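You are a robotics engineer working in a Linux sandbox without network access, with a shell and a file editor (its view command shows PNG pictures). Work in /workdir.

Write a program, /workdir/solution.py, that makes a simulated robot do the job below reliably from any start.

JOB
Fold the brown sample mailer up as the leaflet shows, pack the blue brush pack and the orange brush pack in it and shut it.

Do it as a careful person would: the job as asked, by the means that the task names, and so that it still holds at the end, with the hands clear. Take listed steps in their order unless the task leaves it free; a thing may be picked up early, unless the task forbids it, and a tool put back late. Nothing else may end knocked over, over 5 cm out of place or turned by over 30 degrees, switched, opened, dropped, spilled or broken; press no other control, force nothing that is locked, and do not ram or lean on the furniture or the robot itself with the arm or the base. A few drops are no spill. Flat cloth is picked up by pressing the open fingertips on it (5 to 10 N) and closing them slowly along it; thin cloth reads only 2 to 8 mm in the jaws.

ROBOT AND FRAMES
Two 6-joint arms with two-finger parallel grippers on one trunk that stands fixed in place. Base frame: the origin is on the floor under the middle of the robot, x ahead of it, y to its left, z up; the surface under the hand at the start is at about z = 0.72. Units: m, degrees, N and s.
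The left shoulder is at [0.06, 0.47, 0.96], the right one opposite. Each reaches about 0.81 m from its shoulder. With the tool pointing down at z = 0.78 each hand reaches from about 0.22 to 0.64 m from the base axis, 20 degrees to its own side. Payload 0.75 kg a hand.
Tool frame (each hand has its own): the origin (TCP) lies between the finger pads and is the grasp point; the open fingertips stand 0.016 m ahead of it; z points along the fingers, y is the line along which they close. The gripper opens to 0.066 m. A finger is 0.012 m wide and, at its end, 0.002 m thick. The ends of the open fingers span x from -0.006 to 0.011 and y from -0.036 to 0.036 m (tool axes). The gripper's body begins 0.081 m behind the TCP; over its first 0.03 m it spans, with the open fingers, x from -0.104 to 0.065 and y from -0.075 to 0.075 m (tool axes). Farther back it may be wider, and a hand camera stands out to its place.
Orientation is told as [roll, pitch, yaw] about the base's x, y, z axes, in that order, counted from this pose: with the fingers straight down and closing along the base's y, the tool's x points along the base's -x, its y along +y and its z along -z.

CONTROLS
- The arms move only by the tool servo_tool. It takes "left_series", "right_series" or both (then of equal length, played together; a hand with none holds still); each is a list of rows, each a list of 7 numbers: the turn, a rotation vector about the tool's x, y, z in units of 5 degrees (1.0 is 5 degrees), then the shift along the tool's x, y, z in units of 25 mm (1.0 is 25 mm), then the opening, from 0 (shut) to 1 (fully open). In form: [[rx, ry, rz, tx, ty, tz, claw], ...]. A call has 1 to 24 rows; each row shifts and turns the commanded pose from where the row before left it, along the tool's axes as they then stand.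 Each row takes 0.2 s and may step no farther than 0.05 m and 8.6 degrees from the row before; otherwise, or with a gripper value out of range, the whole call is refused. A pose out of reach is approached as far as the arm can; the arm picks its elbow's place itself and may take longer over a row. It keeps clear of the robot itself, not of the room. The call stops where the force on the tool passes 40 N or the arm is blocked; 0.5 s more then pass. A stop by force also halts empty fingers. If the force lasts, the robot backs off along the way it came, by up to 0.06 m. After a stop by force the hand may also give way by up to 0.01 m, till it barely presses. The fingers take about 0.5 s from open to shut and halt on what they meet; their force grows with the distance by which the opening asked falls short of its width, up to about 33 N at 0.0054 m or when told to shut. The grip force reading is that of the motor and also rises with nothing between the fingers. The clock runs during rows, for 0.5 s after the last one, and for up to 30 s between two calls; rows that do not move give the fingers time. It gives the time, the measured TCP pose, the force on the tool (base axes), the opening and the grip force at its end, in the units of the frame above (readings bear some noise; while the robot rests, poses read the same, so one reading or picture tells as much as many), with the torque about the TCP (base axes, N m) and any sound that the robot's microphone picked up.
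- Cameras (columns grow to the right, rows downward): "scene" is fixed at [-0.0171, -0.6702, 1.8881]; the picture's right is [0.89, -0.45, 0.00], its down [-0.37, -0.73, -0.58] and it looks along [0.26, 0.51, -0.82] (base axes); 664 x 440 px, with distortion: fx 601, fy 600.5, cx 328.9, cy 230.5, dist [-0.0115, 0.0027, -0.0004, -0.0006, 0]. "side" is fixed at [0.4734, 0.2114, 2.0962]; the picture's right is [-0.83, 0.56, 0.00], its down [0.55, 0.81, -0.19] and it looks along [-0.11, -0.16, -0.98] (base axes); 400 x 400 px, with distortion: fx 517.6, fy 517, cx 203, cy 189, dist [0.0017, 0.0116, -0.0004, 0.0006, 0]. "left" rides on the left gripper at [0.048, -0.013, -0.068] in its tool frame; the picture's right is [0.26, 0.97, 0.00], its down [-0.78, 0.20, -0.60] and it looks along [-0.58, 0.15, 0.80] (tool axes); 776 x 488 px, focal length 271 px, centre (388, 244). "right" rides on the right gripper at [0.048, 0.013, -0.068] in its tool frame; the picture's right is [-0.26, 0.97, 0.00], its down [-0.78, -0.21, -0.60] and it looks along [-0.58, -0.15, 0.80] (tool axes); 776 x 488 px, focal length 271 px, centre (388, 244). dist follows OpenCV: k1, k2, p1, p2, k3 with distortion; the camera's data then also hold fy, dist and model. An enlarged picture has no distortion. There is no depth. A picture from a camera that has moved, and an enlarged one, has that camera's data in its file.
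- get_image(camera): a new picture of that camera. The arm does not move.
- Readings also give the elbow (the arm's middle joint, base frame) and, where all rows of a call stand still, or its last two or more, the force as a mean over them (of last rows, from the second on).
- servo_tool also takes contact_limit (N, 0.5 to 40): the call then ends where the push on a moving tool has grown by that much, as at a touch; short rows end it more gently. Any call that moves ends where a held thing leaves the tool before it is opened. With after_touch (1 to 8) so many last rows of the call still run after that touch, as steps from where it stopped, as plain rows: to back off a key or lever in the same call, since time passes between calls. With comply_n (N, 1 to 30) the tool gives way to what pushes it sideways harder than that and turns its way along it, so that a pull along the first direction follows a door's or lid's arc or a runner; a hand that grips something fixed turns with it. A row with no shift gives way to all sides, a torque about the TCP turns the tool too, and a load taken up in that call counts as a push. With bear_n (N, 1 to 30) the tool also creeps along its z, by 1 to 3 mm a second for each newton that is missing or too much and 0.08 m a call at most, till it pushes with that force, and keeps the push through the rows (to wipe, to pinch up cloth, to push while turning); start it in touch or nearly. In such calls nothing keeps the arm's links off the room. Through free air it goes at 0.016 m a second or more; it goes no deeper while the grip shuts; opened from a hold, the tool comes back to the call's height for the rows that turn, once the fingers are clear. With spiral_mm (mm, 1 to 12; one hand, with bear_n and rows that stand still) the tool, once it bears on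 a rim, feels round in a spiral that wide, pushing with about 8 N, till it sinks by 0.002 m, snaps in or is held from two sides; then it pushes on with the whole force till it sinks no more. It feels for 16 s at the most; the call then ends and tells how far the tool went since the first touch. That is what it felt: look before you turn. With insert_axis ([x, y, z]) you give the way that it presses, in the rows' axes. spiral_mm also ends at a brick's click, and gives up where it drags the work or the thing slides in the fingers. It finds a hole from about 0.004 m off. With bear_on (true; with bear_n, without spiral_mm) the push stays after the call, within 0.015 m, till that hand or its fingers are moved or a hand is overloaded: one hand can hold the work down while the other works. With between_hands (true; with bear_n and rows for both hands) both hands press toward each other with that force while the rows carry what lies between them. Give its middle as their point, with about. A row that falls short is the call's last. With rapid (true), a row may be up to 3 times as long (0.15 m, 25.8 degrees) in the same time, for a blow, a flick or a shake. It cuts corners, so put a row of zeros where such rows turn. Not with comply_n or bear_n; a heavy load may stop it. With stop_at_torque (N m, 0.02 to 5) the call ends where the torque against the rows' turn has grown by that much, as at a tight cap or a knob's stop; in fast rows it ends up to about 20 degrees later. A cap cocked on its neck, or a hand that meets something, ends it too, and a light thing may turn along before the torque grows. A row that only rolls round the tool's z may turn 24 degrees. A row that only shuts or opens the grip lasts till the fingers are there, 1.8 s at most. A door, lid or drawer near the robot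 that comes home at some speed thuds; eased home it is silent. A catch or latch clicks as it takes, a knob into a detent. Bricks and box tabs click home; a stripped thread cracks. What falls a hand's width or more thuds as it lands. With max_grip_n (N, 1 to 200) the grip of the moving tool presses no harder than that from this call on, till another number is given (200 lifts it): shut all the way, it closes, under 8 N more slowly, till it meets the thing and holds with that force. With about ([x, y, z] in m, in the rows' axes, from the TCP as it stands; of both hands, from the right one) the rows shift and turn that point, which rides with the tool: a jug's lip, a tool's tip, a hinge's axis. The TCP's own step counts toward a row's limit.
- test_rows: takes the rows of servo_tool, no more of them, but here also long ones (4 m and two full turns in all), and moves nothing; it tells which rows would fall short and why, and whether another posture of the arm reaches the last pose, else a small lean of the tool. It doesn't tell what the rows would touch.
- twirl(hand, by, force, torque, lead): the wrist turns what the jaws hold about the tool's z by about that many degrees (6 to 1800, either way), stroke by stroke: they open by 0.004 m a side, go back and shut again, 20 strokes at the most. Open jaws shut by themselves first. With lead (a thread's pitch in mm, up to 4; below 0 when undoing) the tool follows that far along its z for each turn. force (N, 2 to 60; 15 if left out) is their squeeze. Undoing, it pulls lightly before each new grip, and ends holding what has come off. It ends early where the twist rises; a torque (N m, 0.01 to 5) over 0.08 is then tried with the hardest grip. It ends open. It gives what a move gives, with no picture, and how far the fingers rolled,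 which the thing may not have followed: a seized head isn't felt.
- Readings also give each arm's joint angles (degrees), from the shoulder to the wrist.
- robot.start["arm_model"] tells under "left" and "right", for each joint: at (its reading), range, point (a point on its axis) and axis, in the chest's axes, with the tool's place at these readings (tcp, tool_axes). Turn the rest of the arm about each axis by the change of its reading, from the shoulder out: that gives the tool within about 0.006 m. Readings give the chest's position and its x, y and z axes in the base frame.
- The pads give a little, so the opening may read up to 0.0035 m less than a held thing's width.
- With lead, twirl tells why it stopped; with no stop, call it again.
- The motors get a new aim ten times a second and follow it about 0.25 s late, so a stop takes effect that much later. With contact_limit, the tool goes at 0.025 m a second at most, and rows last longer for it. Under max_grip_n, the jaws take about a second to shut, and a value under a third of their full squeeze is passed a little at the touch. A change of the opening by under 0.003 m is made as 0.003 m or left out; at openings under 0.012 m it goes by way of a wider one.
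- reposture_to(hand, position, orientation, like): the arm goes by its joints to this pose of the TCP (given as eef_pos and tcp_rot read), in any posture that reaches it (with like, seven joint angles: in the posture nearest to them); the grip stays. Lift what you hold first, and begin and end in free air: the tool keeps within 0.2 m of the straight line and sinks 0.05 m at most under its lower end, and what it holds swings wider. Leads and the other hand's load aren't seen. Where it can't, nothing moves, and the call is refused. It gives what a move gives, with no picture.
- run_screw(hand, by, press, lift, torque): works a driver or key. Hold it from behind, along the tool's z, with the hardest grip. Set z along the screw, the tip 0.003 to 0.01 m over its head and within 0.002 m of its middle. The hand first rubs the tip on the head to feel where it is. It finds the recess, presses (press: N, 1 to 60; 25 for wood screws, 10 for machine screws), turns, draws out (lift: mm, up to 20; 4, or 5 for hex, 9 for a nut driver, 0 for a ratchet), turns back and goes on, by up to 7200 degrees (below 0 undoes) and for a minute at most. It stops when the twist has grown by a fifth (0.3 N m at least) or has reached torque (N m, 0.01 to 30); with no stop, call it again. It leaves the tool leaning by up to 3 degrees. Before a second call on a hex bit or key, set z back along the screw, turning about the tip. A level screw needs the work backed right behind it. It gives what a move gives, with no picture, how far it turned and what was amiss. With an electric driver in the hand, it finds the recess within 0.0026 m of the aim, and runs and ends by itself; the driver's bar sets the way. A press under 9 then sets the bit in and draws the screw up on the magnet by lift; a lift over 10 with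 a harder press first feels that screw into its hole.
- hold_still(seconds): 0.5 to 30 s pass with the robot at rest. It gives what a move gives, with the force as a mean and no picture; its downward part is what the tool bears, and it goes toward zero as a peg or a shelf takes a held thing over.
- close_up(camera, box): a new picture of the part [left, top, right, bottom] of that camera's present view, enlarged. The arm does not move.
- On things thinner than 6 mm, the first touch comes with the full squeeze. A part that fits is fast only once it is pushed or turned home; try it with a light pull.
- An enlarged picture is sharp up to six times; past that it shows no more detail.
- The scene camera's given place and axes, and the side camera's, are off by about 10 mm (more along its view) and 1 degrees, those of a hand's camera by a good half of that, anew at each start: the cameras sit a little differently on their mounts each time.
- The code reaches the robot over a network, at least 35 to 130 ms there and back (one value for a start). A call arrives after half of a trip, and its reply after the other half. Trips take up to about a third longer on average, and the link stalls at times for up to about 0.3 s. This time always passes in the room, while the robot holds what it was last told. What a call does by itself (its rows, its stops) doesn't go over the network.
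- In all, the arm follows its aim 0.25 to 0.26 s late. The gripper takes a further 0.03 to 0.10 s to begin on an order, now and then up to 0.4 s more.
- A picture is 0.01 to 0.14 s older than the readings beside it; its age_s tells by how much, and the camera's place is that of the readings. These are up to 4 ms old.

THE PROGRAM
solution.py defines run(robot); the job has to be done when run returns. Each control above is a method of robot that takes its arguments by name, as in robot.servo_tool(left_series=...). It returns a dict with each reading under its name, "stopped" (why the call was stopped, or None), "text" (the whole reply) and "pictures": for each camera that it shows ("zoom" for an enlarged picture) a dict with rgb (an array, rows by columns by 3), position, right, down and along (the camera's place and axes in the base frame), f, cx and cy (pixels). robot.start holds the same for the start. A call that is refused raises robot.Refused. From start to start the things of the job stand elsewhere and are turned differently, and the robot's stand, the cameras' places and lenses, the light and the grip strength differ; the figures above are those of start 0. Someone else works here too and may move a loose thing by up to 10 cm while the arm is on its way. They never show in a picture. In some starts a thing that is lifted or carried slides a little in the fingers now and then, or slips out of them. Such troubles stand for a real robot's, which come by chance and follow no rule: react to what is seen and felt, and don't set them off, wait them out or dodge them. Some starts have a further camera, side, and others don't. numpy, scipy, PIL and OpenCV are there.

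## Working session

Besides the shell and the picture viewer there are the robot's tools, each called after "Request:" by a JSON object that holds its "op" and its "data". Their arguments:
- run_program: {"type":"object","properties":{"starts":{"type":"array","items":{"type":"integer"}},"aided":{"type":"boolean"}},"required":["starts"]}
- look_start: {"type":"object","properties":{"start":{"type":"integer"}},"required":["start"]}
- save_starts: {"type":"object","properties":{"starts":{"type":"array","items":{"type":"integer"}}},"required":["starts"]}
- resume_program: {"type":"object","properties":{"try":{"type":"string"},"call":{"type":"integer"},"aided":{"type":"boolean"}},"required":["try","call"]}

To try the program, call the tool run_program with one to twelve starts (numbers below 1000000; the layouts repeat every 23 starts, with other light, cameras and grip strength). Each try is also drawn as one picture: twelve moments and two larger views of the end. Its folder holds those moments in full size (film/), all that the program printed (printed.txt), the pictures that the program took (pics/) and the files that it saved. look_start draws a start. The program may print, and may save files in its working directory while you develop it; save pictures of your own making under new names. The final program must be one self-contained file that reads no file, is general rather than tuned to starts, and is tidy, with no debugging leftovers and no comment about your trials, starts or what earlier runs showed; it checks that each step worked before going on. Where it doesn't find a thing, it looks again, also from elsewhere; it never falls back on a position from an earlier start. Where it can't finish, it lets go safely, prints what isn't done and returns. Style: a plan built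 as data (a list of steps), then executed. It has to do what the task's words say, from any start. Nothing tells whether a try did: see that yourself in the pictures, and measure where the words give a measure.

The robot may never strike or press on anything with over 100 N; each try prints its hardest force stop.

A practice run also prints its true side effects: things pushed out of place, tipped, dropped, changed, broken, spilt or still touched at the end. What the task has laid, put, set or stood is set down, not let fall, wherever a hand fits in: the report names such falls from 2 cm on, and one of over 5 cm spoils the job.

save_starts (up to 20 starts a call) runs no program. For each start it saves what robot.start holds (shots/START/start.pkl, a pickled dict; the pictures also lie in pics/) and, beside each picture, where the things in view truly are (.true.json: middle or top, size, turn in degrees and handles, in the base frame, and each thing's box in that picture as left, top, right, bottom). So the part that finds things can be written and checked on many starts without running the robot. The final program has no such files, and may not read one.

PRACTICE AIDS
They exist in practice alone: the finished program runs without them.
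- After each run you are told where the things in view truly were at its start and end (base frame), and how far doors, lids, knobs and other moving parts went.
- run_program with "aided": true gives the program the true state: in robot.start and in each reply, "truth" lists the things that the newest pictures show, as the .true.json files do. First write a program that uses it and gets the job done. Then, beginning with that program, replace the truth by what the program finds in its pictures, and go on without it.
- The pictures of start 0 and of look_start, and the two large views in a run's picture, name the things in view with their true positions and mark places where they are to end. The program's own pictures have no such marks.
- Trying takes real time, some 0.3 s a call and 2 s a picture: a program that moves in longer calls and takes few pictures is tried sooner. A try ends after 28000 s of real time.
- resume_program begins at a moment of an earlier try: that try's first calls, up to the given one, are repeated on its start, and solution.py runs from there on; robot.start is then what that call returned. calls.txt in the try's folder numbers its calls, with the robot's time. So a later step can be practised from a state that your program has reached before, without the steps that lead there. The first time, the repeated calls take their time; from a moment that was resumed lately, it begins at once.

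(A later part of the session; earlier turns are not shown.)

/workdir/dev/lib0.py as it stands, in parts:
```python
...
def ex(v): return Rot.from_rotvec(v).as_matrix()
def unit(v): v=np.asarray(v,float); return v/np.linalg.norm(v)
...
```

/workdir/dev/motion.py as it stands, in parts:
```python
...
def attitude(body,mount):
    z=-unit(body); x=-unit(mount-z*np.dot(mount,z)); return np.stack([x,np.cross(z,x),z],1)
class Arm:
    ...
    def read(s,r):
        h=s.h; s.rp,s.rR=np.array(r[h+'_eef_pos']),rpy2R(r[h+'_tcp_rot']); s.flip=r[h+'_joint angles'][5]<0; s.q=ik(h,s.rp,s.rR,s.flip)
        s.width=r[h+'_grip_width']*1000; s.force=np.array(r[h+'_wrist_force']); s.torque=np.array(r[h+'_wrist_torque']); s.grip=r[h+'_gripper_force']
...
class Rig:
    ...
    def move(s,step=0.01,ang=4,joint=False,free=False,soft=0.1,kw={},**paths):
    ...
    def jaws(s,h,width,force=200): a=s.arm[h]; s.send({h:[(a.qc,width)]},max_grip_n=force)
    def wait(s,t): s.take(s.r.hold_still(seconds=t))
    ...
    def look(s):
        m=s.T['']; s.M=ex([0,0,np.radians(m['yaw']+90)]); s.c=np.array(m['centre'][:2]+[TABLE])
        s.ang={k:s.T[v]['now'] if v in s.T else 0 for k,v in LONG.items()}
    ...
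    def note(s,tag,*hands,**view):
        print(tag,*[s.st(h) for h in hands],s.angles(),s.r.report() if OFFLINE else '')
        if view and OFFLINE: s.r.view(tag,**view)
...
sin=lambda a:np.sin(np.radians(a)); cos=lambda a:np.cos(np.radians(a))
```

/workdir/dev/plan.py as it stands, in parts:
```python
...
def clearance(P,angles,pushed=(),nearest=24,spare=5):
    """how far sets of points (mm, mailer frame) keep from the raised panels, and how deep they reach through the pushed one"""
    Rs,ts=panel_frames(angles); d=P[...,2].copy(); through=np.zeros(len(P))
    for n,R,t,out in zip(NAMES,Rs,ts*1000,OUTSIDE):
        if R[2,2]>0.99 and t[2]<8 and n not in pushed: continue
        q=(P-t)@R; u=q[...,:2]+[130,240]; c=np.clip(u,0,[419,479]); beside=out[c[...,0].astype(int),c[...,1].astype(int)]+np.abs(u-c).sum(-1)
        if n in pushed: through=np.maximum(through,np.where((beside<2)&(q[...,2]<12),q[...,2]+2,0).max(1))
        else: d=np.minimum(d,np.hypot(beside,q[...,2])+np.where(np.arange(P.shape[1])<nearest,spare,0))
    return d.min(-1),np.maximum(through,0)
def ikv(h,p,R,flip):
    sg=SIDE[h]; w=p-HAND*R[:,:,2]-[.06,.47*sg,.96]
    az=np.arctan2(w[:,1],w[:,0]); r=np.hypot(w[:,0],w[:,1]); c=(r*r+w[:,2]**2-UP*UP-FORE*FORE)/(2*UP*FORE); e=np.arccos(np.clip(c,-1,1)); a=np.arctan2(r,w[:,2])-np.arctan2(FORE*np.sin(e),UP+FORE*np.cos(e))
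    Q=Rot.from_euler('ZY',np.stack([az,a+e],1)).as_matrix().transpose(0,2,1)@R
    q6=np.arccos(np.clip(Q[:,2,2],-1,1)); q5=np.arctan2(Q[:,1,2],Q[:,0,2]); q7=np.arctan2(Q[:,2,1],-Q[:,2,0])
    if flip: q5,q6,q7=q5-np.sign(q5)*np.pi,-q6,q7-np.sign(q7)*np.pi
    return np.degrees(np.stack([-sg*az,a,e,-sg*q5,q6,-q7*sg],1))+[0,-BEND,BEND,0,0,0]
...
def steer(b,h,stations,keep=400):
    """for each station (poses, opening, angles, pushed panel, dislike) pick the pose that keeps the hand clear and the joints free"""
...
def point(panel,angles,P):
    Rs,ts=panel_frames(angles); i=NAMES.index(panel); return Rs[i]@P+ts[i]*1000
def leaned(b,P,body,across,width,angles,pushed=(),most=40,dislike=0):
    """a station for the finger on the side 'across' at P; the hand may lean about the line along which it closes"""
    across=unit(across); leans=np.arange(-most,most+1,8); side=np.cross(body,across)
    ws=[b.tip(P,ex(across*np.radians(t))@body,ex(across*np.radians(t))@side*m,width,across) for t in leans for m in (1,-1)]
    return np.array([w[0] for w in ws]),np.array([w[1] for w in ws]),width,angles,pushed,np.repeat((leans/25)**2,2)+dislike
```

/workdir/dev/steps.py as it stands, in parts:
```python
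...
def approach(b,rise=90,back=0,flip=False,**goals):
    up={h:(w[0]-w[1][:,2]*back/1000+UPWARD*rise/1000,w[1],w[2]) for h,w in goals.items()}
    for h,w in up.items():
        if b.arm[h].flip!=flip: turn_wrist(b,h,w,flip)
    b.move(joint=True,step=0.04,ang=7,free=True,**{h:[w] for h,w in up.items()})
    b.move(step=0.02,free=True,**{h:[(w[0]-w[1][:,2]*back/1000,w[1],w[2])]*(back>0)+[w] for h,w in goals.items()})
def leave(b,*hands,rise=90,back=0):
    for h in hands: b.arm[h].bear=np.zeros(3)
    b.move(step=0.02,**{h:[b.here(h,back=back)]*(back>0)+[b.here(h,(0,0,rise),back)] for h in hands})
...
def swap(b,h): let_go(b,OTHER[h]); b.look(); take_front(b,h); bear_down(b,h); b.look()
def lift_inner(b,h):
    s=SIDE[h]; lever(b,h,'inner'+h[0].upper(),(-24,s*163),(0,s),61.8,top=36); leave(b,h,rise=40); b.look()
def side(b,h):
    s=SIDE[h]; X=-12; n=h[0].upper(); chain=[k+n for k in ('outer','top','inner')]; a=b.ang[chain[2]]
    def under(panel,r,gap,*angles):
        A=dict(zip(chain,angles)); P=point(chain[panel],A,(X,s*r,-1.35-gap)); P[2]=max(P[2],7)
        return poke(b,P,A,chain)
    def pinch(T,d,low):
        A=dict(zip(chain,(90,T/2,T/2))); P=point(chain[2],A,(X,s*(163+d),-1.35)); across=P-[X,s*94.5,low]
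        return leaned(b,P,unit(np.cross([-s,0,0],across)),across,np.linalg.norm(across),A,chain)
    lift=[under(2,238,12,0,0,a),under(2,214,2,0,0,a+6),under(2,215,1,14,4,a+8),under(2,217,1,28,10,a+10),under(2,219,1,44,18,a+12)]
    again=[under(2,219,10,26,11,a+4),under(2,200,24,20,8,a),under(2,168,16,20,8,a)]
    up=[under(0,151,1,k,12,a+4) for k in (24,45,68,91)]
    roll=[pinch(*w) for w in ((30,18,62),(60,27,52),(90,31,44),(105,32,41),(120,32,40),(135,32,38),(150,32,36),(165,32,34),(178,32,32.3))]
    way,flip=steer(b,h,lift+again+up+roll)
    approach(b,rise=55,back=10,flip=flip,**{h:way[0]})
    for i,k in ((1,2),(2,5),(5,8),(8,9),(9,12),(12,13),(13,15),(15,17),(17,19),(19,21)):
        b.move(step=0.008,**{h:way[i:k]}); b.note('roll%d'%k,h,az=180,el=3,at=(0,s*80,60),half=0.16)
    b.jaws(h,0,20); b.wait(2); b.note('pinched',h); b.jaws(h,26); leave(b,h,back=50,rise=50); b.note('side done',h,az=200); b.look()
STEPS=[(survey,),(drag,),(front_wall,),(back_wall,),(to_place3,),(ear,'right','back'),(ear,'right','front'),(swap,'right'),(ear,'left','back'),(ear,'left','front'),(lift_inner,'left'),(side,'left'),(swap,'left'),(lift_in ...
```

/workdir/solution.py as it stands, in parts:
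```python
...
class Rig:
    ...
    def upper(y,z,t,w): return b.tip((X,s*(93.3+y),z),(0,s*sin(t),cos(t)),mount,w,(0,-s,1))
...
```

View /workdir/pics/m.png

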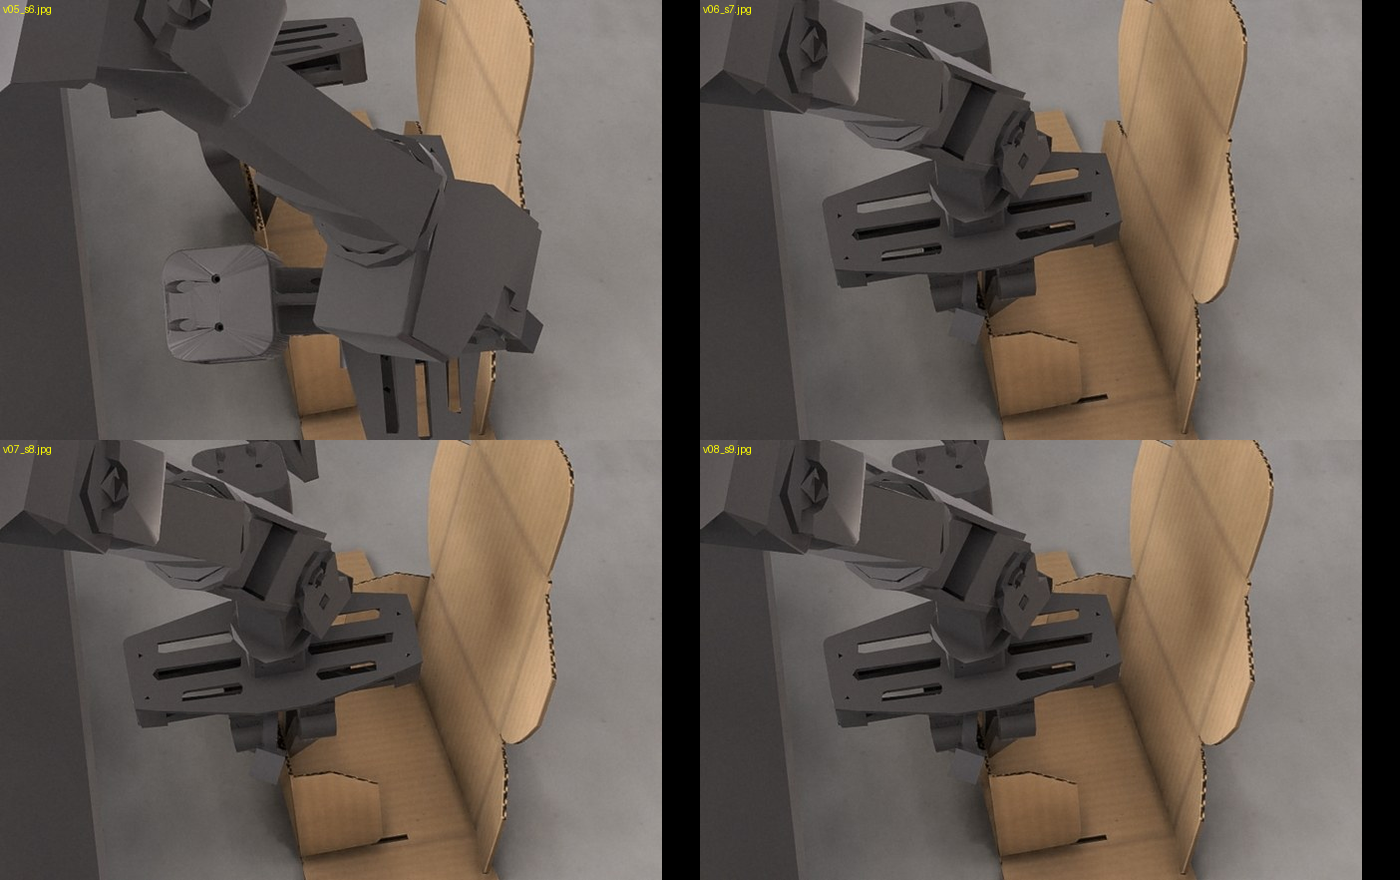

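```bash
cd /workdir/dev; python3 - <<'E'
s=open('steps.py').read()
i=s.index('def lift_inner'); 
s=s[:i]+'''def side(b,h):
    s=SIDE[h]; X=-14; n=h[0].upper(); chain=[k+n for k in ('outer','top','inner')]; g=OTHER[h]; flat=dict.fromkeys(chain,0)
    def outer(P,up,w,most=32): return leaned(b,np.array(P,float),np.array([0,s*cos(up),sin(up)]),np.array([0,s*sin(up),-cos(up)]),w,flat,most=most)
    def inner(P,up,w,most=24): return leaned(b,np.array(P,float),np.array([0,s*cos(up),sin(up)]),np.array([0,-s*sin(up),cos(up)]),w,flat,most=most)
    on=lambda r,*angles:point(chain[2],dict(zip(chain,angles)),(X,s*r,-1.35))
    enter=[outer((-24,s*y,z),45,66,16) for y,z in ((240,11),(208,9))]
    rise=[outer(on(186,*A),up,w) for A,up,w in (((16,2,1),45,66),((34,6,4),45,66),((52,11,7),55,66),((70,17,10),65,60),((90,22,14),70,56),((91,36,28),75,52),((91,46,40),80,50))]
    swap=[outer(on(192,91,46,40),88,0),inner(on(192,91,45,38),90,0),inner(on(194,91,45,38),90,50)]
    down=[inner(P,90,s*(s*97-P[1])) for P in [on(194,90,T/2,T/2) for T in (105,125,145,162,176)]]
    way,flip=steer(b,h,enter+rise+swap+down)
    # the closing direction is told by a different finger after the swap
    p,R=b.arm[g].goal; edge=b.c+b.M@[0.0515,0,0]; turn=ex(b.M[:,1]*np.radians(18)); half=ex(b.M[:,1]*np.radians(9))
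    b.arm[g].bear=np.zeros(3); b.move(**{g:[(edge+turn@(p-edge),half@R,0)]})
    approach(b,rise=50,back=10,flip=flip,**{h:way[0]}); b.note('before',h,az=180,el=3,at=(0,s*120,60),half=0.16)
    b.move(step=0.008,**{h:way[1:2]}); b.note('in',h,az=180,el=3,at=(0,s*120,60),half=0.16)
    b.arm[g].bear=np.array([0,0,-10.]); b.move(**{g:[(p,R,0)]})
    for i,k in ((2,3),(3,5),(5,7),(7,9),(9,10),(10,12),(12,14),(14,15),(15,16),(16,17)):
        b.move(step=0.008,**{h:way[i:k]}); b.note('roll%d'%k,h,az=180,el=3,at=(0,s*80,60),half=0.16)
    b.jaws(h,0,20); b.wait(2); b.note('pinched',h); b.jaws(h,26); leave(b,h,back=50,rise=50); b.note('side done',h,az=200); b.look()
STEPS=[(survey,),(drag,),(front_wall,),(back_wall,),(to_place3,),(ear,'right','back'),(ear,'right','front'),(swap,'right'),(ear,'left','back'),(ear,'left','front'),(side,'left'),(swap,'left'),(side,'right')]
'''
open('steps.py','w').write(s)
E
time python3 drv.py 12 10 11
```

```text
== 10 side left t=297 calls=121
   steer 252 False [16, 14, 32, 42, 37, 22, 2, 2, 2, 2, 2, 2, 2, 2, 3, 11, 8] (46,79,-6) (46,79,-6) (31,38,-9) (24,4,-1) (24,0,-0) (24,180,0)
before l[-25 217  34] F[0 0 0] w66 front=80 back=80 lid=3 outerL=1 |m [16 -3] -1 t17 R.tipp>front:43 R.tipm>front:45
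in l[-24 185  32] F[0 0 0] w66  |m [16 -3] -1 t17 R.tipp>front:33 R.tipm>front:33
roll3 l[-14 159  50] F[0 0 0] w66 front=88 back=84 lid=5 outerL=13 topL=10 innerL=9 |m [ 3 -7] -0 t0 R.tipp>front:33 R.tipm>front:34 L.tipp>innerL:1 L.finp>innerL:1
roll5 l[-14 118  97] F[0 1 0] w66 back=83 outerL=42 topL=19 innerL=16 |m [ 2 -7] -0 t0 R.tipp>front:35 R.tipm>front:34 L.finp>innerL:1 L.tipp>innerL:2
roll7 l[ -4  59 103] F[ 2 11  6] w56 back=62 lid=28 fearL=87 outerL=63 topL=39 innerL=33 |m [  7 -11] -4 t0 R.tipp>front:37 R.tipm>front:34 L.tipp>innerL:2 L.mount>tuck:11
roll9 l[-1 50 79] F[ 4 12  6] w50 front=90 back=35 lid=78 tuck=-15 fearL=85 outerL=46 topL=60 innerL=55 outerR=1 |m [ 19 -21] -13 t0 R.tipp>front:36 R.tipm>front:36 L.mount>tuck:13 L.tipp>innerL:3 L.rail>tuck:2
roll10 l[-8 63 74] F[1 7 3] w0 lid=74 tuck=-2 fearL=84 outerL=33 topL=31 innerL=29 |m [ 17 -21] -12 t0 R.tipp>front:36 R.finp>front:2 R.tipm>front:35 L.rail>tuck:1 L.mount>tuck:11 L.tipp>innerL:1 L.tipm>innerL:1 L.mount>lid:4
roll12 l[-11  83  76] F[0 3 3] w50 lid=68 |m [  9 -13] -5 t0 R.tipp>front:35 R.tipm>front:35 L.mount>tuck:9 L.mount>lid:5
roll14 l[-9 82 53] F[1 5 3] w36 back=14 lid=94 tuck=-6 |m [  9 -13] -5 t0 R.tipp>front:33 R.tipm>front:33 L.mount>lid:4 L.mount>tuck:10
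roll15 l[-12  88  41] F[1 7 0] w29 back=51 lid=68 tuck=6 |m [ 4 -9] -2 t1 R.tipp>front:38 R.tipm>front:35 L.mount>lid:6 L.mount>tuck:9 R.rail>tuck:1
roll16 l[-12  91  36] F[2 4 1] w21 front=92 back=55 lid=64 tuck=1 fearL=87 |m [ 1 -7] -0 t4 R.tipp>front:36 R.tipm>front:35 L.mount>tuck:10 R.rail>tuck:6
roll17 l[-12  90  35] F[2 2 2] w14 back=56 tuck=-0 fearL=86 outerL=32 |m [ 0 -6] -0 t3 R.tipp>front:36 R.tipm>front:34 L.tipm>fearL:3 L.mount>tuck:5 R.rail>tuck:2
pinched l[-12  87  35] F[2 1 3] w4 back=58 lid=61 tuck=1 outerR=2 |m [-2 -5] -1 t3 R.tipp>front:35 R.tipm>front:34 L.tipm>fearL:28 L.finm>fearL:5 L.mount>tuck:11 R.rail>tuck:1 L.tipp>fearL:18
side done l[-34  90 129] F[0 0 0] w26 front=88 back=30 lid=50 tuck=4 fearL=83 outerL=33 |m [-3 -5] -0 t1 R.tipp>front:36 R.tipm>front:34 L.mount>tuck:7 L.finm>front:3 R.rail>tuck:1
real	0m9.214s
user	0m8.700s
sys	0m0.220s
```

View /workdir/pics/m.png

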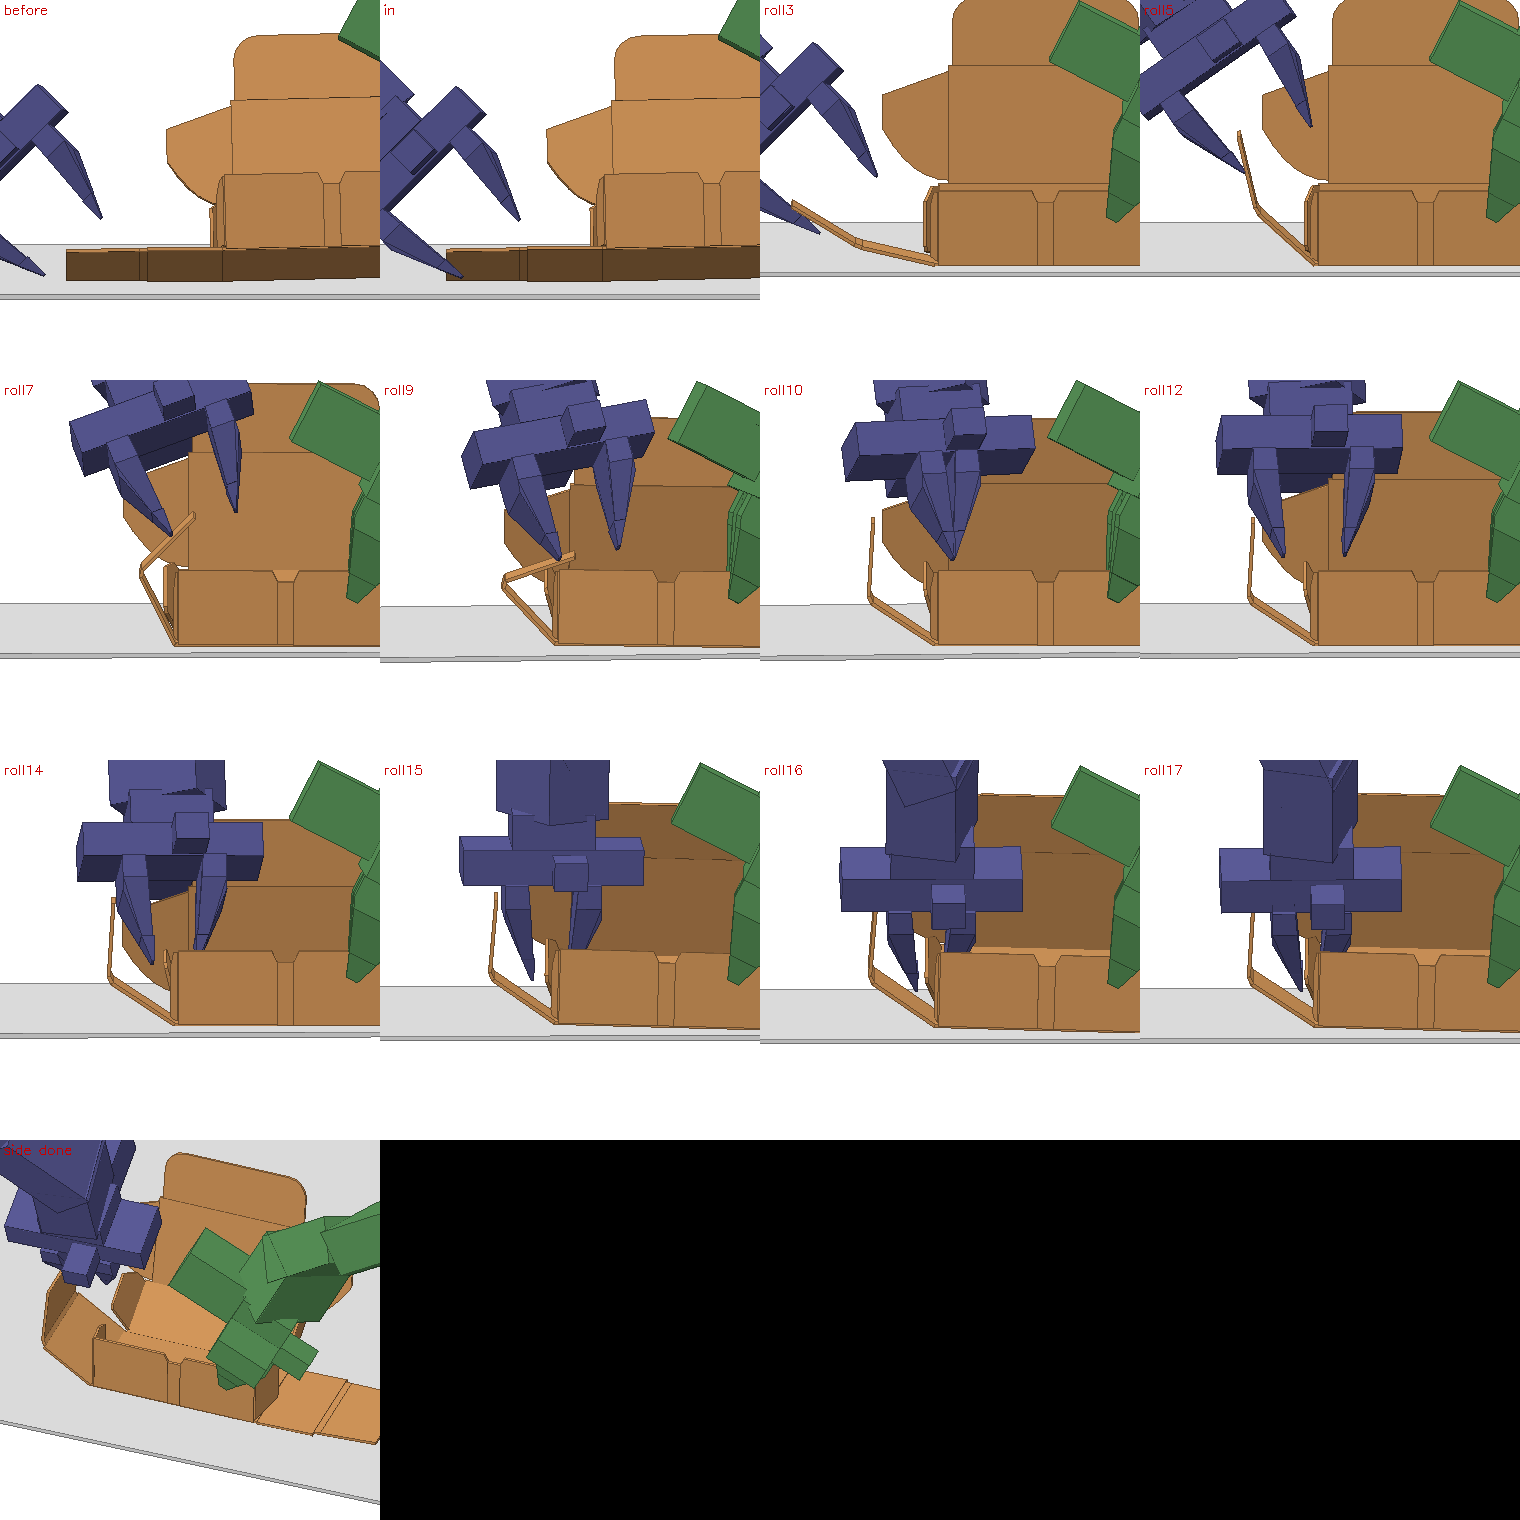

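```bash
cd /workdir/dev; python3 - <<'E'
s=open('plan.py').read()
s=s.replace("""        else: d=np.minimum(d,np.hypot(beside,q[...,2])+np.where(np.arange(P.shape[1])<nearest,spare,0))
""","""        else:
            d=np.minimum(d,np.hypot(beside,q[...,2])+np.where(np.arange(P.shape[1])<nearest,spare,0))
            depth=np.where(beside<1,q[...,2],0)[:,nearest:]; through=np.maximum(through,np.minimum(depth.max(1),-depth.min(1)))
""")
open('plan.py','w').write(s)
s=open('steps.py').read()
i=s.index('def side'); j=s.index('STEPS=')
s=s[:i]+'''def side(b,h):
    s=SIDE[h]; X=-6; n=h[0].upper(); chain=[k+n for k in ('outer','top','inner')]; g=OTHER[h]; flat=dict.fromkeys(chain,0)
    on=lambda r,*angles:point(chain[0 if r<156 else 2],dict(zip(chain,angles)),(X,s*r,-1.35))
    def scoop(P,up,w,most=40): return leaned(b,np.array(P,float),np.array([0,s*cos(up),sin(up)]),np.array([0,s*sin(up),-cos(up)]),w,flat,most=most)
    def pinch(T,d,low):
        A=np.array([X,s*94.5,low]); across=A-on(163+d,90,T/2,T/2)
        return leaned(b,A,unit(np.cross([s,0,0],across)),across,np.linalg.norm(across),{**flat,'fear'+n:0,'bear'+n:0})
    enter=[scoop((-24,s*y,z),45,66,16) for y,z in ((242,11),(208,9))]
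    rise=[scoop(on(r,*A),up,w) for r,A,up,w in ((170,(10,2,1),42,66),(165,(28,4,2),38,66),(168,(48,5,2),32,66),(172,(70,8,4),22,66),(176,(90,12,7),10,66),(174,(90,12,7),8,34))]
    roll=[pinch(*w) for w in ((25,22,56),(60,27,50),(90,31,44),(105,32,41),(120,32,40),(135,32,38),(150,32,36),(165,32,34),(178,32,32.3))]
    way,flip=steer(b,h,enter+rise+roll)
    p,R=b.arm[g].goal; edge=b.c+b.M@[0.0515,0,0]; turn=ex(b.M[:,1]*np.radians(18)); half=ex(b.M[:,1]*np.radians(9))
    b.arm[g].bear=np.zeros(3); b.move(**{g:[(edge+turn@(p-edge),half@R,0)]})
    approach(b,rise=50,back=10,flip=flip,**{h:way[0]})
    b.move(step=0.008,**{h:way[1:2]}); b.note('in',h,az=180,el=3,at=(0,s*120,60),half=0.16)
    b.arm[g].bear=np.array([0,0,-10.]); b.move(**{g:[(p,R,0)]})
    for i,k in ((2,3),(3,5),(5,7),(7,8),(8,9),(9,11),(11,13),(13,15),(15,17)):
        b.move(step=0.008,**{h:way[i:k]}); b.note('roll%d'%k,h,az=180,el=3,at=(0,s*80,60),half=0.16)
    b.jaws(h,0,20); b.wait(2); b.note('pinched',h); b.jaws(h,26); leave(b,h,back=50,rise=50); b.note('side done',h,az=200); b.look()
'''+s[j:]
open('steps.py','w').write(s)
E
time python3 drv.py 12 10 11
```

```text
== 10 side left t=297 calls=121
   steer 93 True [18, 16, 20, 38, 45, 52, 31, 28, 18, 15, 13, 13, 10, 10, 9, 8, 7] (45,90,-0) (52,90,-0) (80,90,-0) (54,110,13) (37,151,12) (24,175,1)
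in l[-24 185  32] F[0 0 0] w66 front=79 back=80 lid=3 |m [16 -3] -0 t18 R.tipp>front:43 R.tipm>front:45
roll3 l[ -6 147  38] F[0 0 0] w66 front=88 back=84 lid=5 outerL=12 topL=9 innerL=8 |m [ 3 -7] -0 t0 R.tipp>front:44 R.tipm>front:35 L.tipp>innerL:1 L.finp>innerL:1
roll5 l[ -6 126  84] F[0 1 0] w66 back=83 outerL=42 topL=10 innerL=7 |m [ 2 -7] -0 t0 R.tipp>front:35 R.tipm>front:34 L.finp>innerL:0 L.tipp>innerL:2
roll7 l[ -6  84 116] F[0 1 0] w66 back=80 fearL=88 bearL=87 outerL=83 topL=17 innerL=11 |m [ 2 -7] -0 t0 R.tipp>front:35 R.tipm>front:34 L.tipp>innerL:2
roll8 l[ -6  87 100] F[-1  1  2] w34 back=81 fearL=87 bearL=84 outerL=71 topL=40 innerL=31 |m [ 2 -7] -0 t0 R.tipp>front:35 R.tipm>front:34 L.tipp>innerL:2
roll9 l[-4 88 84] F[-4  7 20] w36 back=82 fearL=86 bearL=82 outerL=60 topL=81 innerL=29 |m [ 2 -7] -1 t0 R.tipp>front:35 R.tipm>front:35 L.tipp>innerL:22 L.finp>innerL:4
  ! stopped: force
Traceback (most recent call last):
  File "/workdir/dev/drv.py", line 17, in <module>
    print('==',i,STEPS[i][0].__name__,*STEPS[i][1:],'t=%.0f calls=%d'%(r.d.time,r.calls)); STEPS[i][0](b,*STEPS[i][1:])
                                                                                           ~~~~~~~~~~~^^^^^^^^^^^^^^^^^
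  File "steps", line 167, in side
  File "motion", line 83, in move
  File "motion", line 66, in send
Short: force

fail l[-3 56 82] F[-4  4 18] w45 r[-49 -63  39] F[ 3  1 -2] w3 back=87 fearL=88 bearL=126 outerL=77 topL=74 innerL=36 |m [ 5 -8] -1 t0 R.tipp>front:35 R.tipm>front:36 L.tipp>innerL:36 L.finp>innerL:7
real	0m6.769s
user	0m6.473s
sys	0m0.210s
```

View /workdir/pics/m.png

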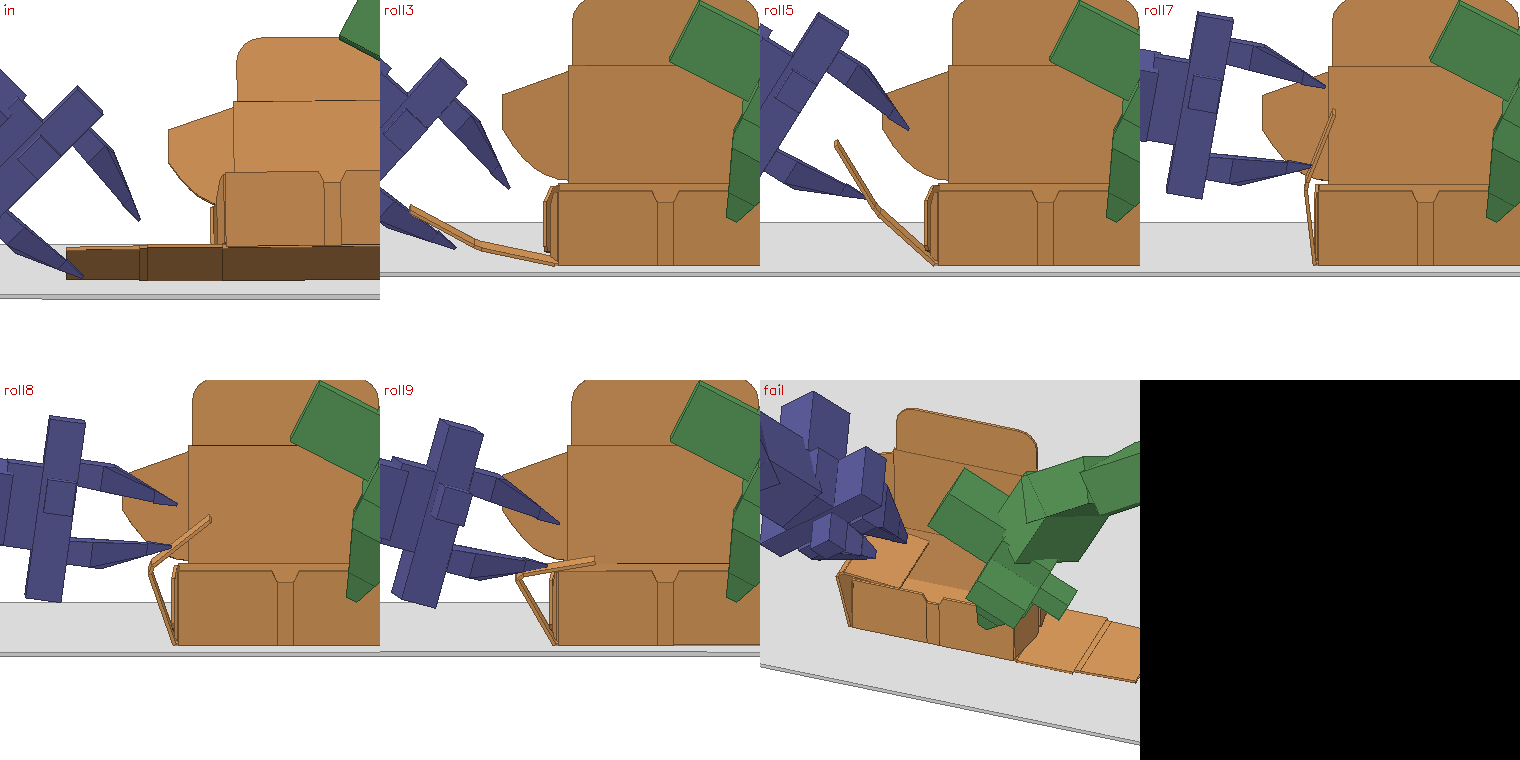

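```bash
cd /workdir/dev; python3 - <<'E'
s=open('steps.py').read()
i=s.index('def side'); j=s.index('STEPS=')
s=s[:i]+'''def side(b,h):
    s=SIDE[h]; X=-4; n=h[0].upper(); chain=[k+n for k in ('outer','top','inner')]; g=OTHER[h]; flat=dict.fromkeys(chain,0)
    on=lambda r,*angles,gap=0:point(chain[0 if r<156 else 2],dict(zip(chain,angles)),(X,s*r,-1.35-gap))
    def scoop(P,up,w,most=40): return leaned(b,np.array(P,float),np.array([0,s*cos(up),sin(up)]),np.array([0,s*sin(up),-cos(up)]),w,flat,most=most)
    def pinch(T,d,low):
        A=np.array([X,s*94.5,low]); across=A-on(163+d,90,T/2,T/2)
        return leaned(b,A,unit(np.cross([s,0,0],across)),across,np.linalg.norm(across),{**flat,'fear'+n:0,'bear'+n:0})
    enter=[scoop((-24,s*y,z),45,66,16) for y,z in ((242,11),(208,9))]
    rise=[scoop(on(r,*A),up,w) for r,A,up,w in ((170,(10,2,1),42,66),(165,(28,4,2),38,66),(168,(48,5,2),32,66),(172,(70,8,4),22,66),(177,(90,12,7),8,66),(177,(90,12,7),8,0))]
    again=[scoop(on(r,*A,gap=gap),up,0) for r,A,gap,up in ((177,(68,10,6),0,20),(174,(45,8,5),8,30),(149,(45,0,0),7,36),(149,(68,0,0),0,30),(150,(90,0,0),0,24))]
    roll=[pinch(*w) for w in ((40,14,56),(65,25,52),(90,31,44),(105,32,41),(120,32,40),(135,32,38),(150,32,36),(165,32,34),(178,32,32.3))]
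    way,flip=steer(b,h,enter+rise+again+roll)
    p,R=b.arm[g].goal; edge=b.c+b.M@[0.0515,0,0]; turn=ex(b.M[:,1]*np.radians(18)); half=ex(b.M[:,1]*np.radians(9))
    b.arm[g].bear=np.zeros(3); b.move(**{g:[(edge+turn@(p-edge),half@R,0)]})
    approach(b,rise=50,back=10,flip=flip,**{h:way[0]})
    b.move(step=0.008,**{h:way[1:2]}); b.note('in',h)
    b.arm[g].bear=np.array([0,0,-10.]); b.move(**{g:[(p,R,0)]})
    for i,k in ((2,7),(7,8),(8,11),(11,13),(13,14),(14,15),(15,16),(16,18),(18,20),(20,22)):
        b.move(step=0.008,**{h:way[i:k]}); b.note('roll%d'%k,h,az=180,el=3,at=(0,s*80,60),half=0.16)
    b.jaws(h,0,20); b.wait(2); b.note('pinched',h); b.jaws(h,26); leave(b,h,back=50,rise=50); b.note('side done',h,az=200); b.look()
'''+s[j:]
open('steps.py','w').write(s)
E
time python3 drv.py 12 10 11
```

```text
== 10 side left t=297 calls=121
   steer 101 True [18, 16, 20, 36, 44, 52, 30, 21, 36, 30, 21, 27, 21, 21, 21, 13, 14, 9, 9, 9, 4, 4] (45,90,-0) (52,90,-0) (82,90,-0) (60,99,7) (66,99,7) (42,127,15) (34,160,8) (40,178,1)
in l[-24 185  32] F[0 0 0] w66 front=79 back=80 lid=3 |m [16 -3] -0 t18 R.tipp>front:43 R.tipm>front:45
roll7 l[ -4  85 117] F[0 1 0] w66 front=88 lid=4 fearL=88 bearL=87 outerL=83 topL=17 innerL=11 |m [ 2 -7] -1 t0 R.tipp>front:44 R.tipm>front:35 L.tipp>innerL:2 L.finp>innerL:1
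roll8 l[-4 89 85] F[0 1 1] w0 fearL=87 bearL=84 outerL=67 topL=40 innerL=33 |m [ 2 -7] -0 t0 R.tipp>front:38 R.tipm>front:35 L.tipp>innerL:2
roll11 l[ -4 139  35] F[0 0 0] w0 back=83 fearL=83 bearL=78 outerL=43 topL=21 innerL=17 |m [ 1 -7] -0 t0 R.tipp>front:36 R.tipm>front:34 L.tipp>innerL:2 L.tipm>innerL:1
roll13 l[-3 96 57] F[ 0  2 -1] w0 back=80 fearL=88 bearL=87 outerL=83 |m [ 2 -7] -1 t0 R.tipp>front:35 R.tipm>front:34 L.tipm>topL:0 L.tipm>outerL:2
roll14 l[-4 90 69] F[0 1 0] w29 back=82 topL=28 innerL=22 |m [ 2 -7] -1 t0 R.tipp>front:33 R.tipm>front:33 L.tipm>outerL:2 L.tipm>topL:3 L.tipm>innerL:1 L.tipp>outerL:1
roll15 l[-3 81 67] F[0 1 1] w40 bearL=89 outerL=87 topL=36 innerL=29 |m [ 2 -7] -1 t0 R.tipp>front:33 R.tipm>front:33 L.tipp>outerL:0 L.tipm>innerL:1
roll16 l[-3 76 58] F[0 1 2] w45 fearL=90 bearL=90 outerL=90 topL=50 innerL=39 |m [ 2 -7] -1 t0 R.tipp>front:33 R.tipm>front:33 L.tipm>innerL:2
roll18 l[-3 76 48] F[0 0 3] w38 fearL=89 bearL=88 outerL=84 topL=69 innerL=55 |m [ 1 -7] -1 t0 R.tipp>front:33 R.tipm>front:33 L.tipm>innerL:3
roll20 l[-2 78 41] F[ 1 -2  3] w25 back=83 outerL=87 topL=79 innerL=72 |m [ 1 -7] -1 t0 R.tipp>front:33 R.tipm>front:33 L.tipp>outerL:2 L.tipm>innerL:3
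roll22 l[-1 82 41] F[ 3 -5 13] w13 fearL=90 bearL=90 outerL=91 topL=84 innerL=89 |m [ 1 -7] -1 t0 R.tipp>front:36 R.tipm>front:35 L.tipm>innerL:4 L.tipp>outerL:19 L.finm>front:26
  ! click
pinched l[ 0 83 41] F[ 0  1 16] w10 topL=87 innerL=91 |m [ 2 -6] -1 t0 L.finm>front:25 R.tipp>front:37 R.tipm>front:36 L.tipp>outerL:24 L.tipm>innerL:14
side done l[-36  90 121] F[0 0 0] w26 outerL=89 topL=90 innerL=90 |m [-1 -5] 0 t0 L.finm>front:25 R.tipp>front:33 R.tipm>front:33 L.tipp>outerL:19 L.tipm>innerL:13
real	0m9.026s
user	0m9.064s
sys	0m0.097s
```

View /workdir/pics/m.png

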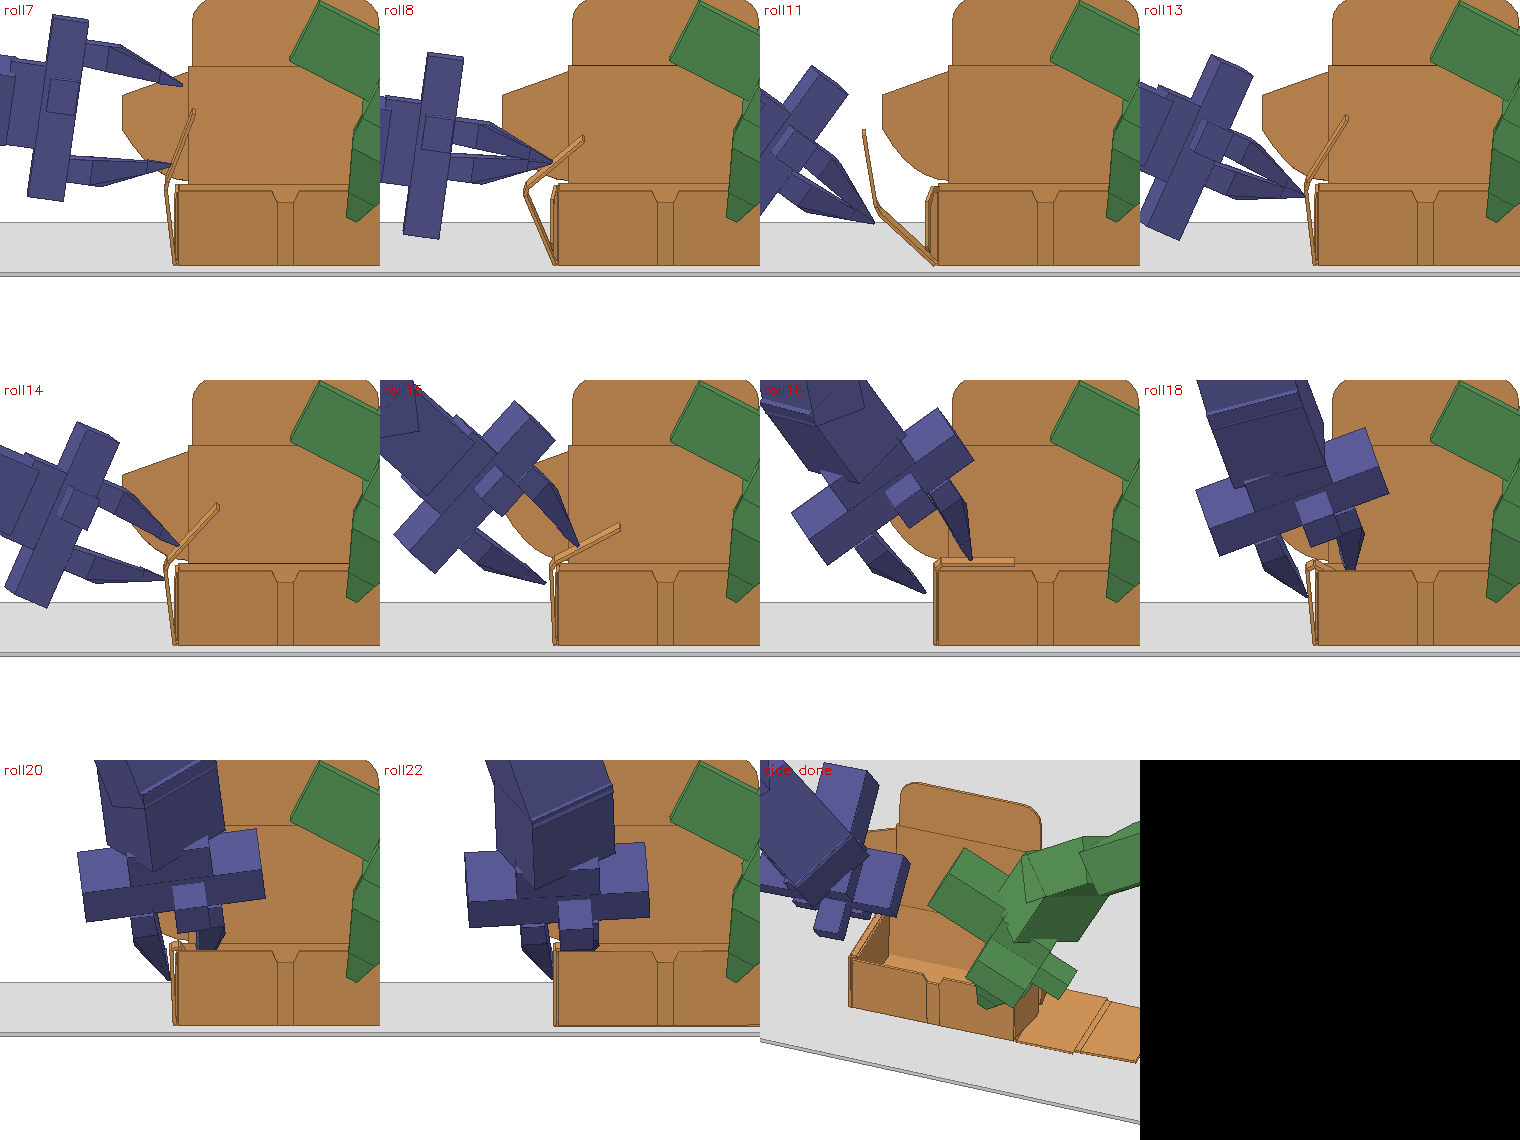

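```bash
cd /workdir/dev; cat > /tmp/q.py <<'E'
for _f in ('lib0','kin','model','motion','plan'): exec(open(f'/workdir/dev/{_f}.py').read())
for h,c in (('left',(.34,.12)),('right',(.34,.12)),('right',(.33,.04))):
  s=SIDE[h]
  for m in (-1,1):
    print(h,c,'mount',m)
    for Y,z,up in ((230,10,45),(140,35,36),(95,57,24),(80,58,55),(80,45,75),(88,32,90)):
        out=[]
        for lean in (-16,0,16,32):
            across=np.array([0,s*sin(up),-cos(up)]); body=np.array([0,s*cos(up),sin(up)])*cos(lean)+np.array([-sin(lean),0,0]); R=attitude(body,np.array([m,0,0.])); p=np.array([c[0],c[1]+s*Y/1000,.72+z/1000])
            out.append(' '.join(str(ikv(h,p[None],R[None],f)[0][3:].round().astype(int)) for f in (0,1)))
        print(up,' | '.join(out))
E
python3 /tmp/q.py
```

```text
left (0.34, 0.12) mount -1
45 [ 53  57 126] [-127  -57  -54] | [ 76  47 104] [-104  -47  -76] | [108  47  74] [ -72  -47 -106] | [138  63  50] [ -42  -63 -130]
36 [ 68  61 123] [-112  -61  -57] | [ 91  53 104] [-89 -53 -76] | [122  55  80] [ -58  -55 -100] | [153  69  64] [ -27  -69 -116]
24 [ 78  70 117] [-102  -70  -63] | [100  64 101] [-80 -64 -79] | [127  67  83] [-53 -67 -97] | [155  78  73] [ -25  -78 -107]
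55 [ 54  49 158] [-126  -49  -22] | [ 75  31 142] [-105  -31  -38] | [128  22  96] [-52 -22 -84] | [-177   33   52] [   3  -33 -128]
75 [  28   49 -170] [-152  -49   10] | [  26   28 -164] [-154  -28   16] | [  -7    7 -126] [173  -7  54] | [-121   19   -6] [ 59 -19 174]
90 [  12   55 -150] [-168  -55   30] | [   0   37 -137] [-180  -37   43] | [ -31   24 -103] [149 -24  77] | [-81  27 -48] [ 99 -27 132]
left (0.34, 0.12) mount 1
45 [ 53  57 -54] [-127  -57  126] | [ 76  47 -76] [-104  -47  104] | [ 108   47 -106] [-72 -47  74] | [ 138   63 -130] [-42 -63  50]
36 [ 68  61 -57] [-112  -61  123] | [ 91  53 -76] [-89 -53 104] | [ 122   55 -100] [-58 -55  80] | [ 153   69 -116] [-27 -69  64]
24 [ 78  70 -63] [-102  -70  117] | [100  64 -79] [-80 -64 101] | [127  67 -97] [-53 -67  83] | [ 155   78 -107] [-25 -78  73]
55 [ 54  49 -22] [-126  -49  158] | [ 75  31 -38] [-105  -31  142] | [128  22 -84] [-52 -22  96] | [-177   33 -128] [  3 -33  52]
75 [28 49 10] [-152  -49 -170] | [26 28 16] [-154  -28 -164] | [-7  7 54] [ 173   -7 -126] | [-121   19  174] [ 59 -19  -6]
90 [12 55 30] [-168  -55 -150] | [ 0 37 43] [-180  -37 -137] | [-31  24  77] [ 149  -24 -103] | [-81  27 132] [ 99 -27 -48]
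right (0.34, 0.12) mount -1
45 [ 74  48 145] [-106  -48  -35] | [103  35 122] [-77 -35 -58] | [148  33  86] [-32 -33 -94] | [-174   43   61] [   6  -43 -119]
36 [ 83  50 147] [-97 -50 -33] | [111  37 125] [-69 -37 -55] | [152  33  92] [-28 -33 -88] | [-168   40   64] [  12  -40 -116]
24 [ 95  56 139] [-85 -56 -41] | [121  46 119] [-59 -46 -61] | [155  42  95] [-25 -42 -85] | [-171   46   73] [   9  -46 -107]
55 [  47   50 -164] [-133  -50   16] | [  45   28 -161] [-135  -28   19] | [  13    8 -126] [-167   -8   54] | [-94  17 -15] [ 86 -17 165]
75 [  23   68 -137] [-157  -68   43] | [  10   49 -127] [-170  -49   53] | [ -13   37 -105] [167 -37  75] | [-47  35 -71] [133 -35 109]
90 [  13   93 -124] [-167  -93   56] | [   0   71 -119] [180 -71  61] | [ -17   58 -106] [163 -58  74] | [-39  53 -86] [141 -53  94]
right (0.34, 0.12) mount 1
45 [ 74  48 -35] [-106  -48  145] | [103  35 -58] [-77 -35 122] | [148  33 -94] [-32 -33  86] | [-174   43 -119] [  6 -43  61]
36 [ 83  50 -33] [-97 -50 147] | [111  37 -55] [-69 -37 125] | [152  33 -88] [-28 -33  92] | [-168   40 -116] [ 12 -40  64]
24 [ 95  56 -41] [-85 -56 139] | [121  46 -61] [-59 -46 119] | [155  42 -85] [-25 -42  95] | [-171   46 -107] [  9 -46  73]
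55 [47 50 16] [-133  -50 -164] | [45 28 19] [-135  -28 -161] | [13  8 54] [-167   -8 -126] | [-94  17 165] [ 86 -17 -15]
75 [23 68 43] [-157  -68 -137] | [10 49 53] [-170  -49 -127] | [-13  37  75] [ 167  -37 -105] | [-47  35 109] [133 -35 -71]
90 [13 93 56] [-167  -93 -124] | [ 0 71 61] [ 180  -71 -119] | [-17  58  74] [ 163  -58 -106] | [-39  53  94] [141 -53 -86]
right (0.33, 0.04) mount -1
45 [ 73  50 134] [-107  -50  -46] | [102  40 110] [-78 -40 -70] | [142  42  80] [ -38  -42 -100] | [176  55  62] [  -4  -55 -118]
36 [ 84  54 135] [-96 -54 -45] | [112  44 113] [-68 -44 -67] | [149  43  87] [-31 -43 -93] | [-177   51   68] [   3  -51 -112]
24 [ 95  61 128] [-85 -61 -52] | [121  54 110] [-59 -54 -70] | [152  53  91] [-28 -53 -89] | [-178   58   76] [   2  -58 -104]
55 [  54   46 -180] [-126  -46    0] | [ 62  25 175] [-118  -25   -5] | [120   5 123] [-60  -5 -57] | [-130   20   20] [  50  -20 -160]
75 [  26   57 -148] [-154  -57   32] | [  14   38 -136] [-166  -38   44] | [ -16   24 -104] [164 -24  76] | [-64  27 -53] [116 -27 127]
90 [  13   70 -133] [-167  -70   47] | [   0   54 -123] [-180  -54   57] | [ -21   44 -102] [159 -44  78] | [-48  41 -75] [132 -41 105]
right (0.33, 0.04) mount 1
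45 [ 73  50 -46] [-107  -50  134] | [102  40 -70] [-78 -40 110] | [ 142   42 -100] [-38 -42  80] | [ 176   55 -118] [ -4 -55  62]
36 [ 84  54 -45] [-96 -54 135] | [112  44 -67] [-68 -44 113] | [149  43 -93] [-31 -43  87] | [-177   51 -112] [  3 -51  68]
24 [ 95  61 -52] [-85 -61 128] | [121  54 -70] [-59 -54 110] | [152  53 -89] [-28 -53  91] | [-178   58 -104] [  2 -58  76]
55 [54 46  0] [-126  -46 -180] | [62 25 -5] [-118  -25  175] | [120   5 -57] [-60  -5 123] | [-130   20 -160] [ 50 -20  20]
75 [26 57 32] [-154  -57 -148] | [14 38 44] [-166  -38 -136] | [-16  24  76] [ 164  -24 -104] | [-64  27 127] [116 -27 -53]
90 [13 70 47] [-167  -70 -133] | [ 0 54 57] [-180  -54 -123] | [-21  44  78] [ 159  -44 -102] | [-48  41 105] [132 -41 -75]
```

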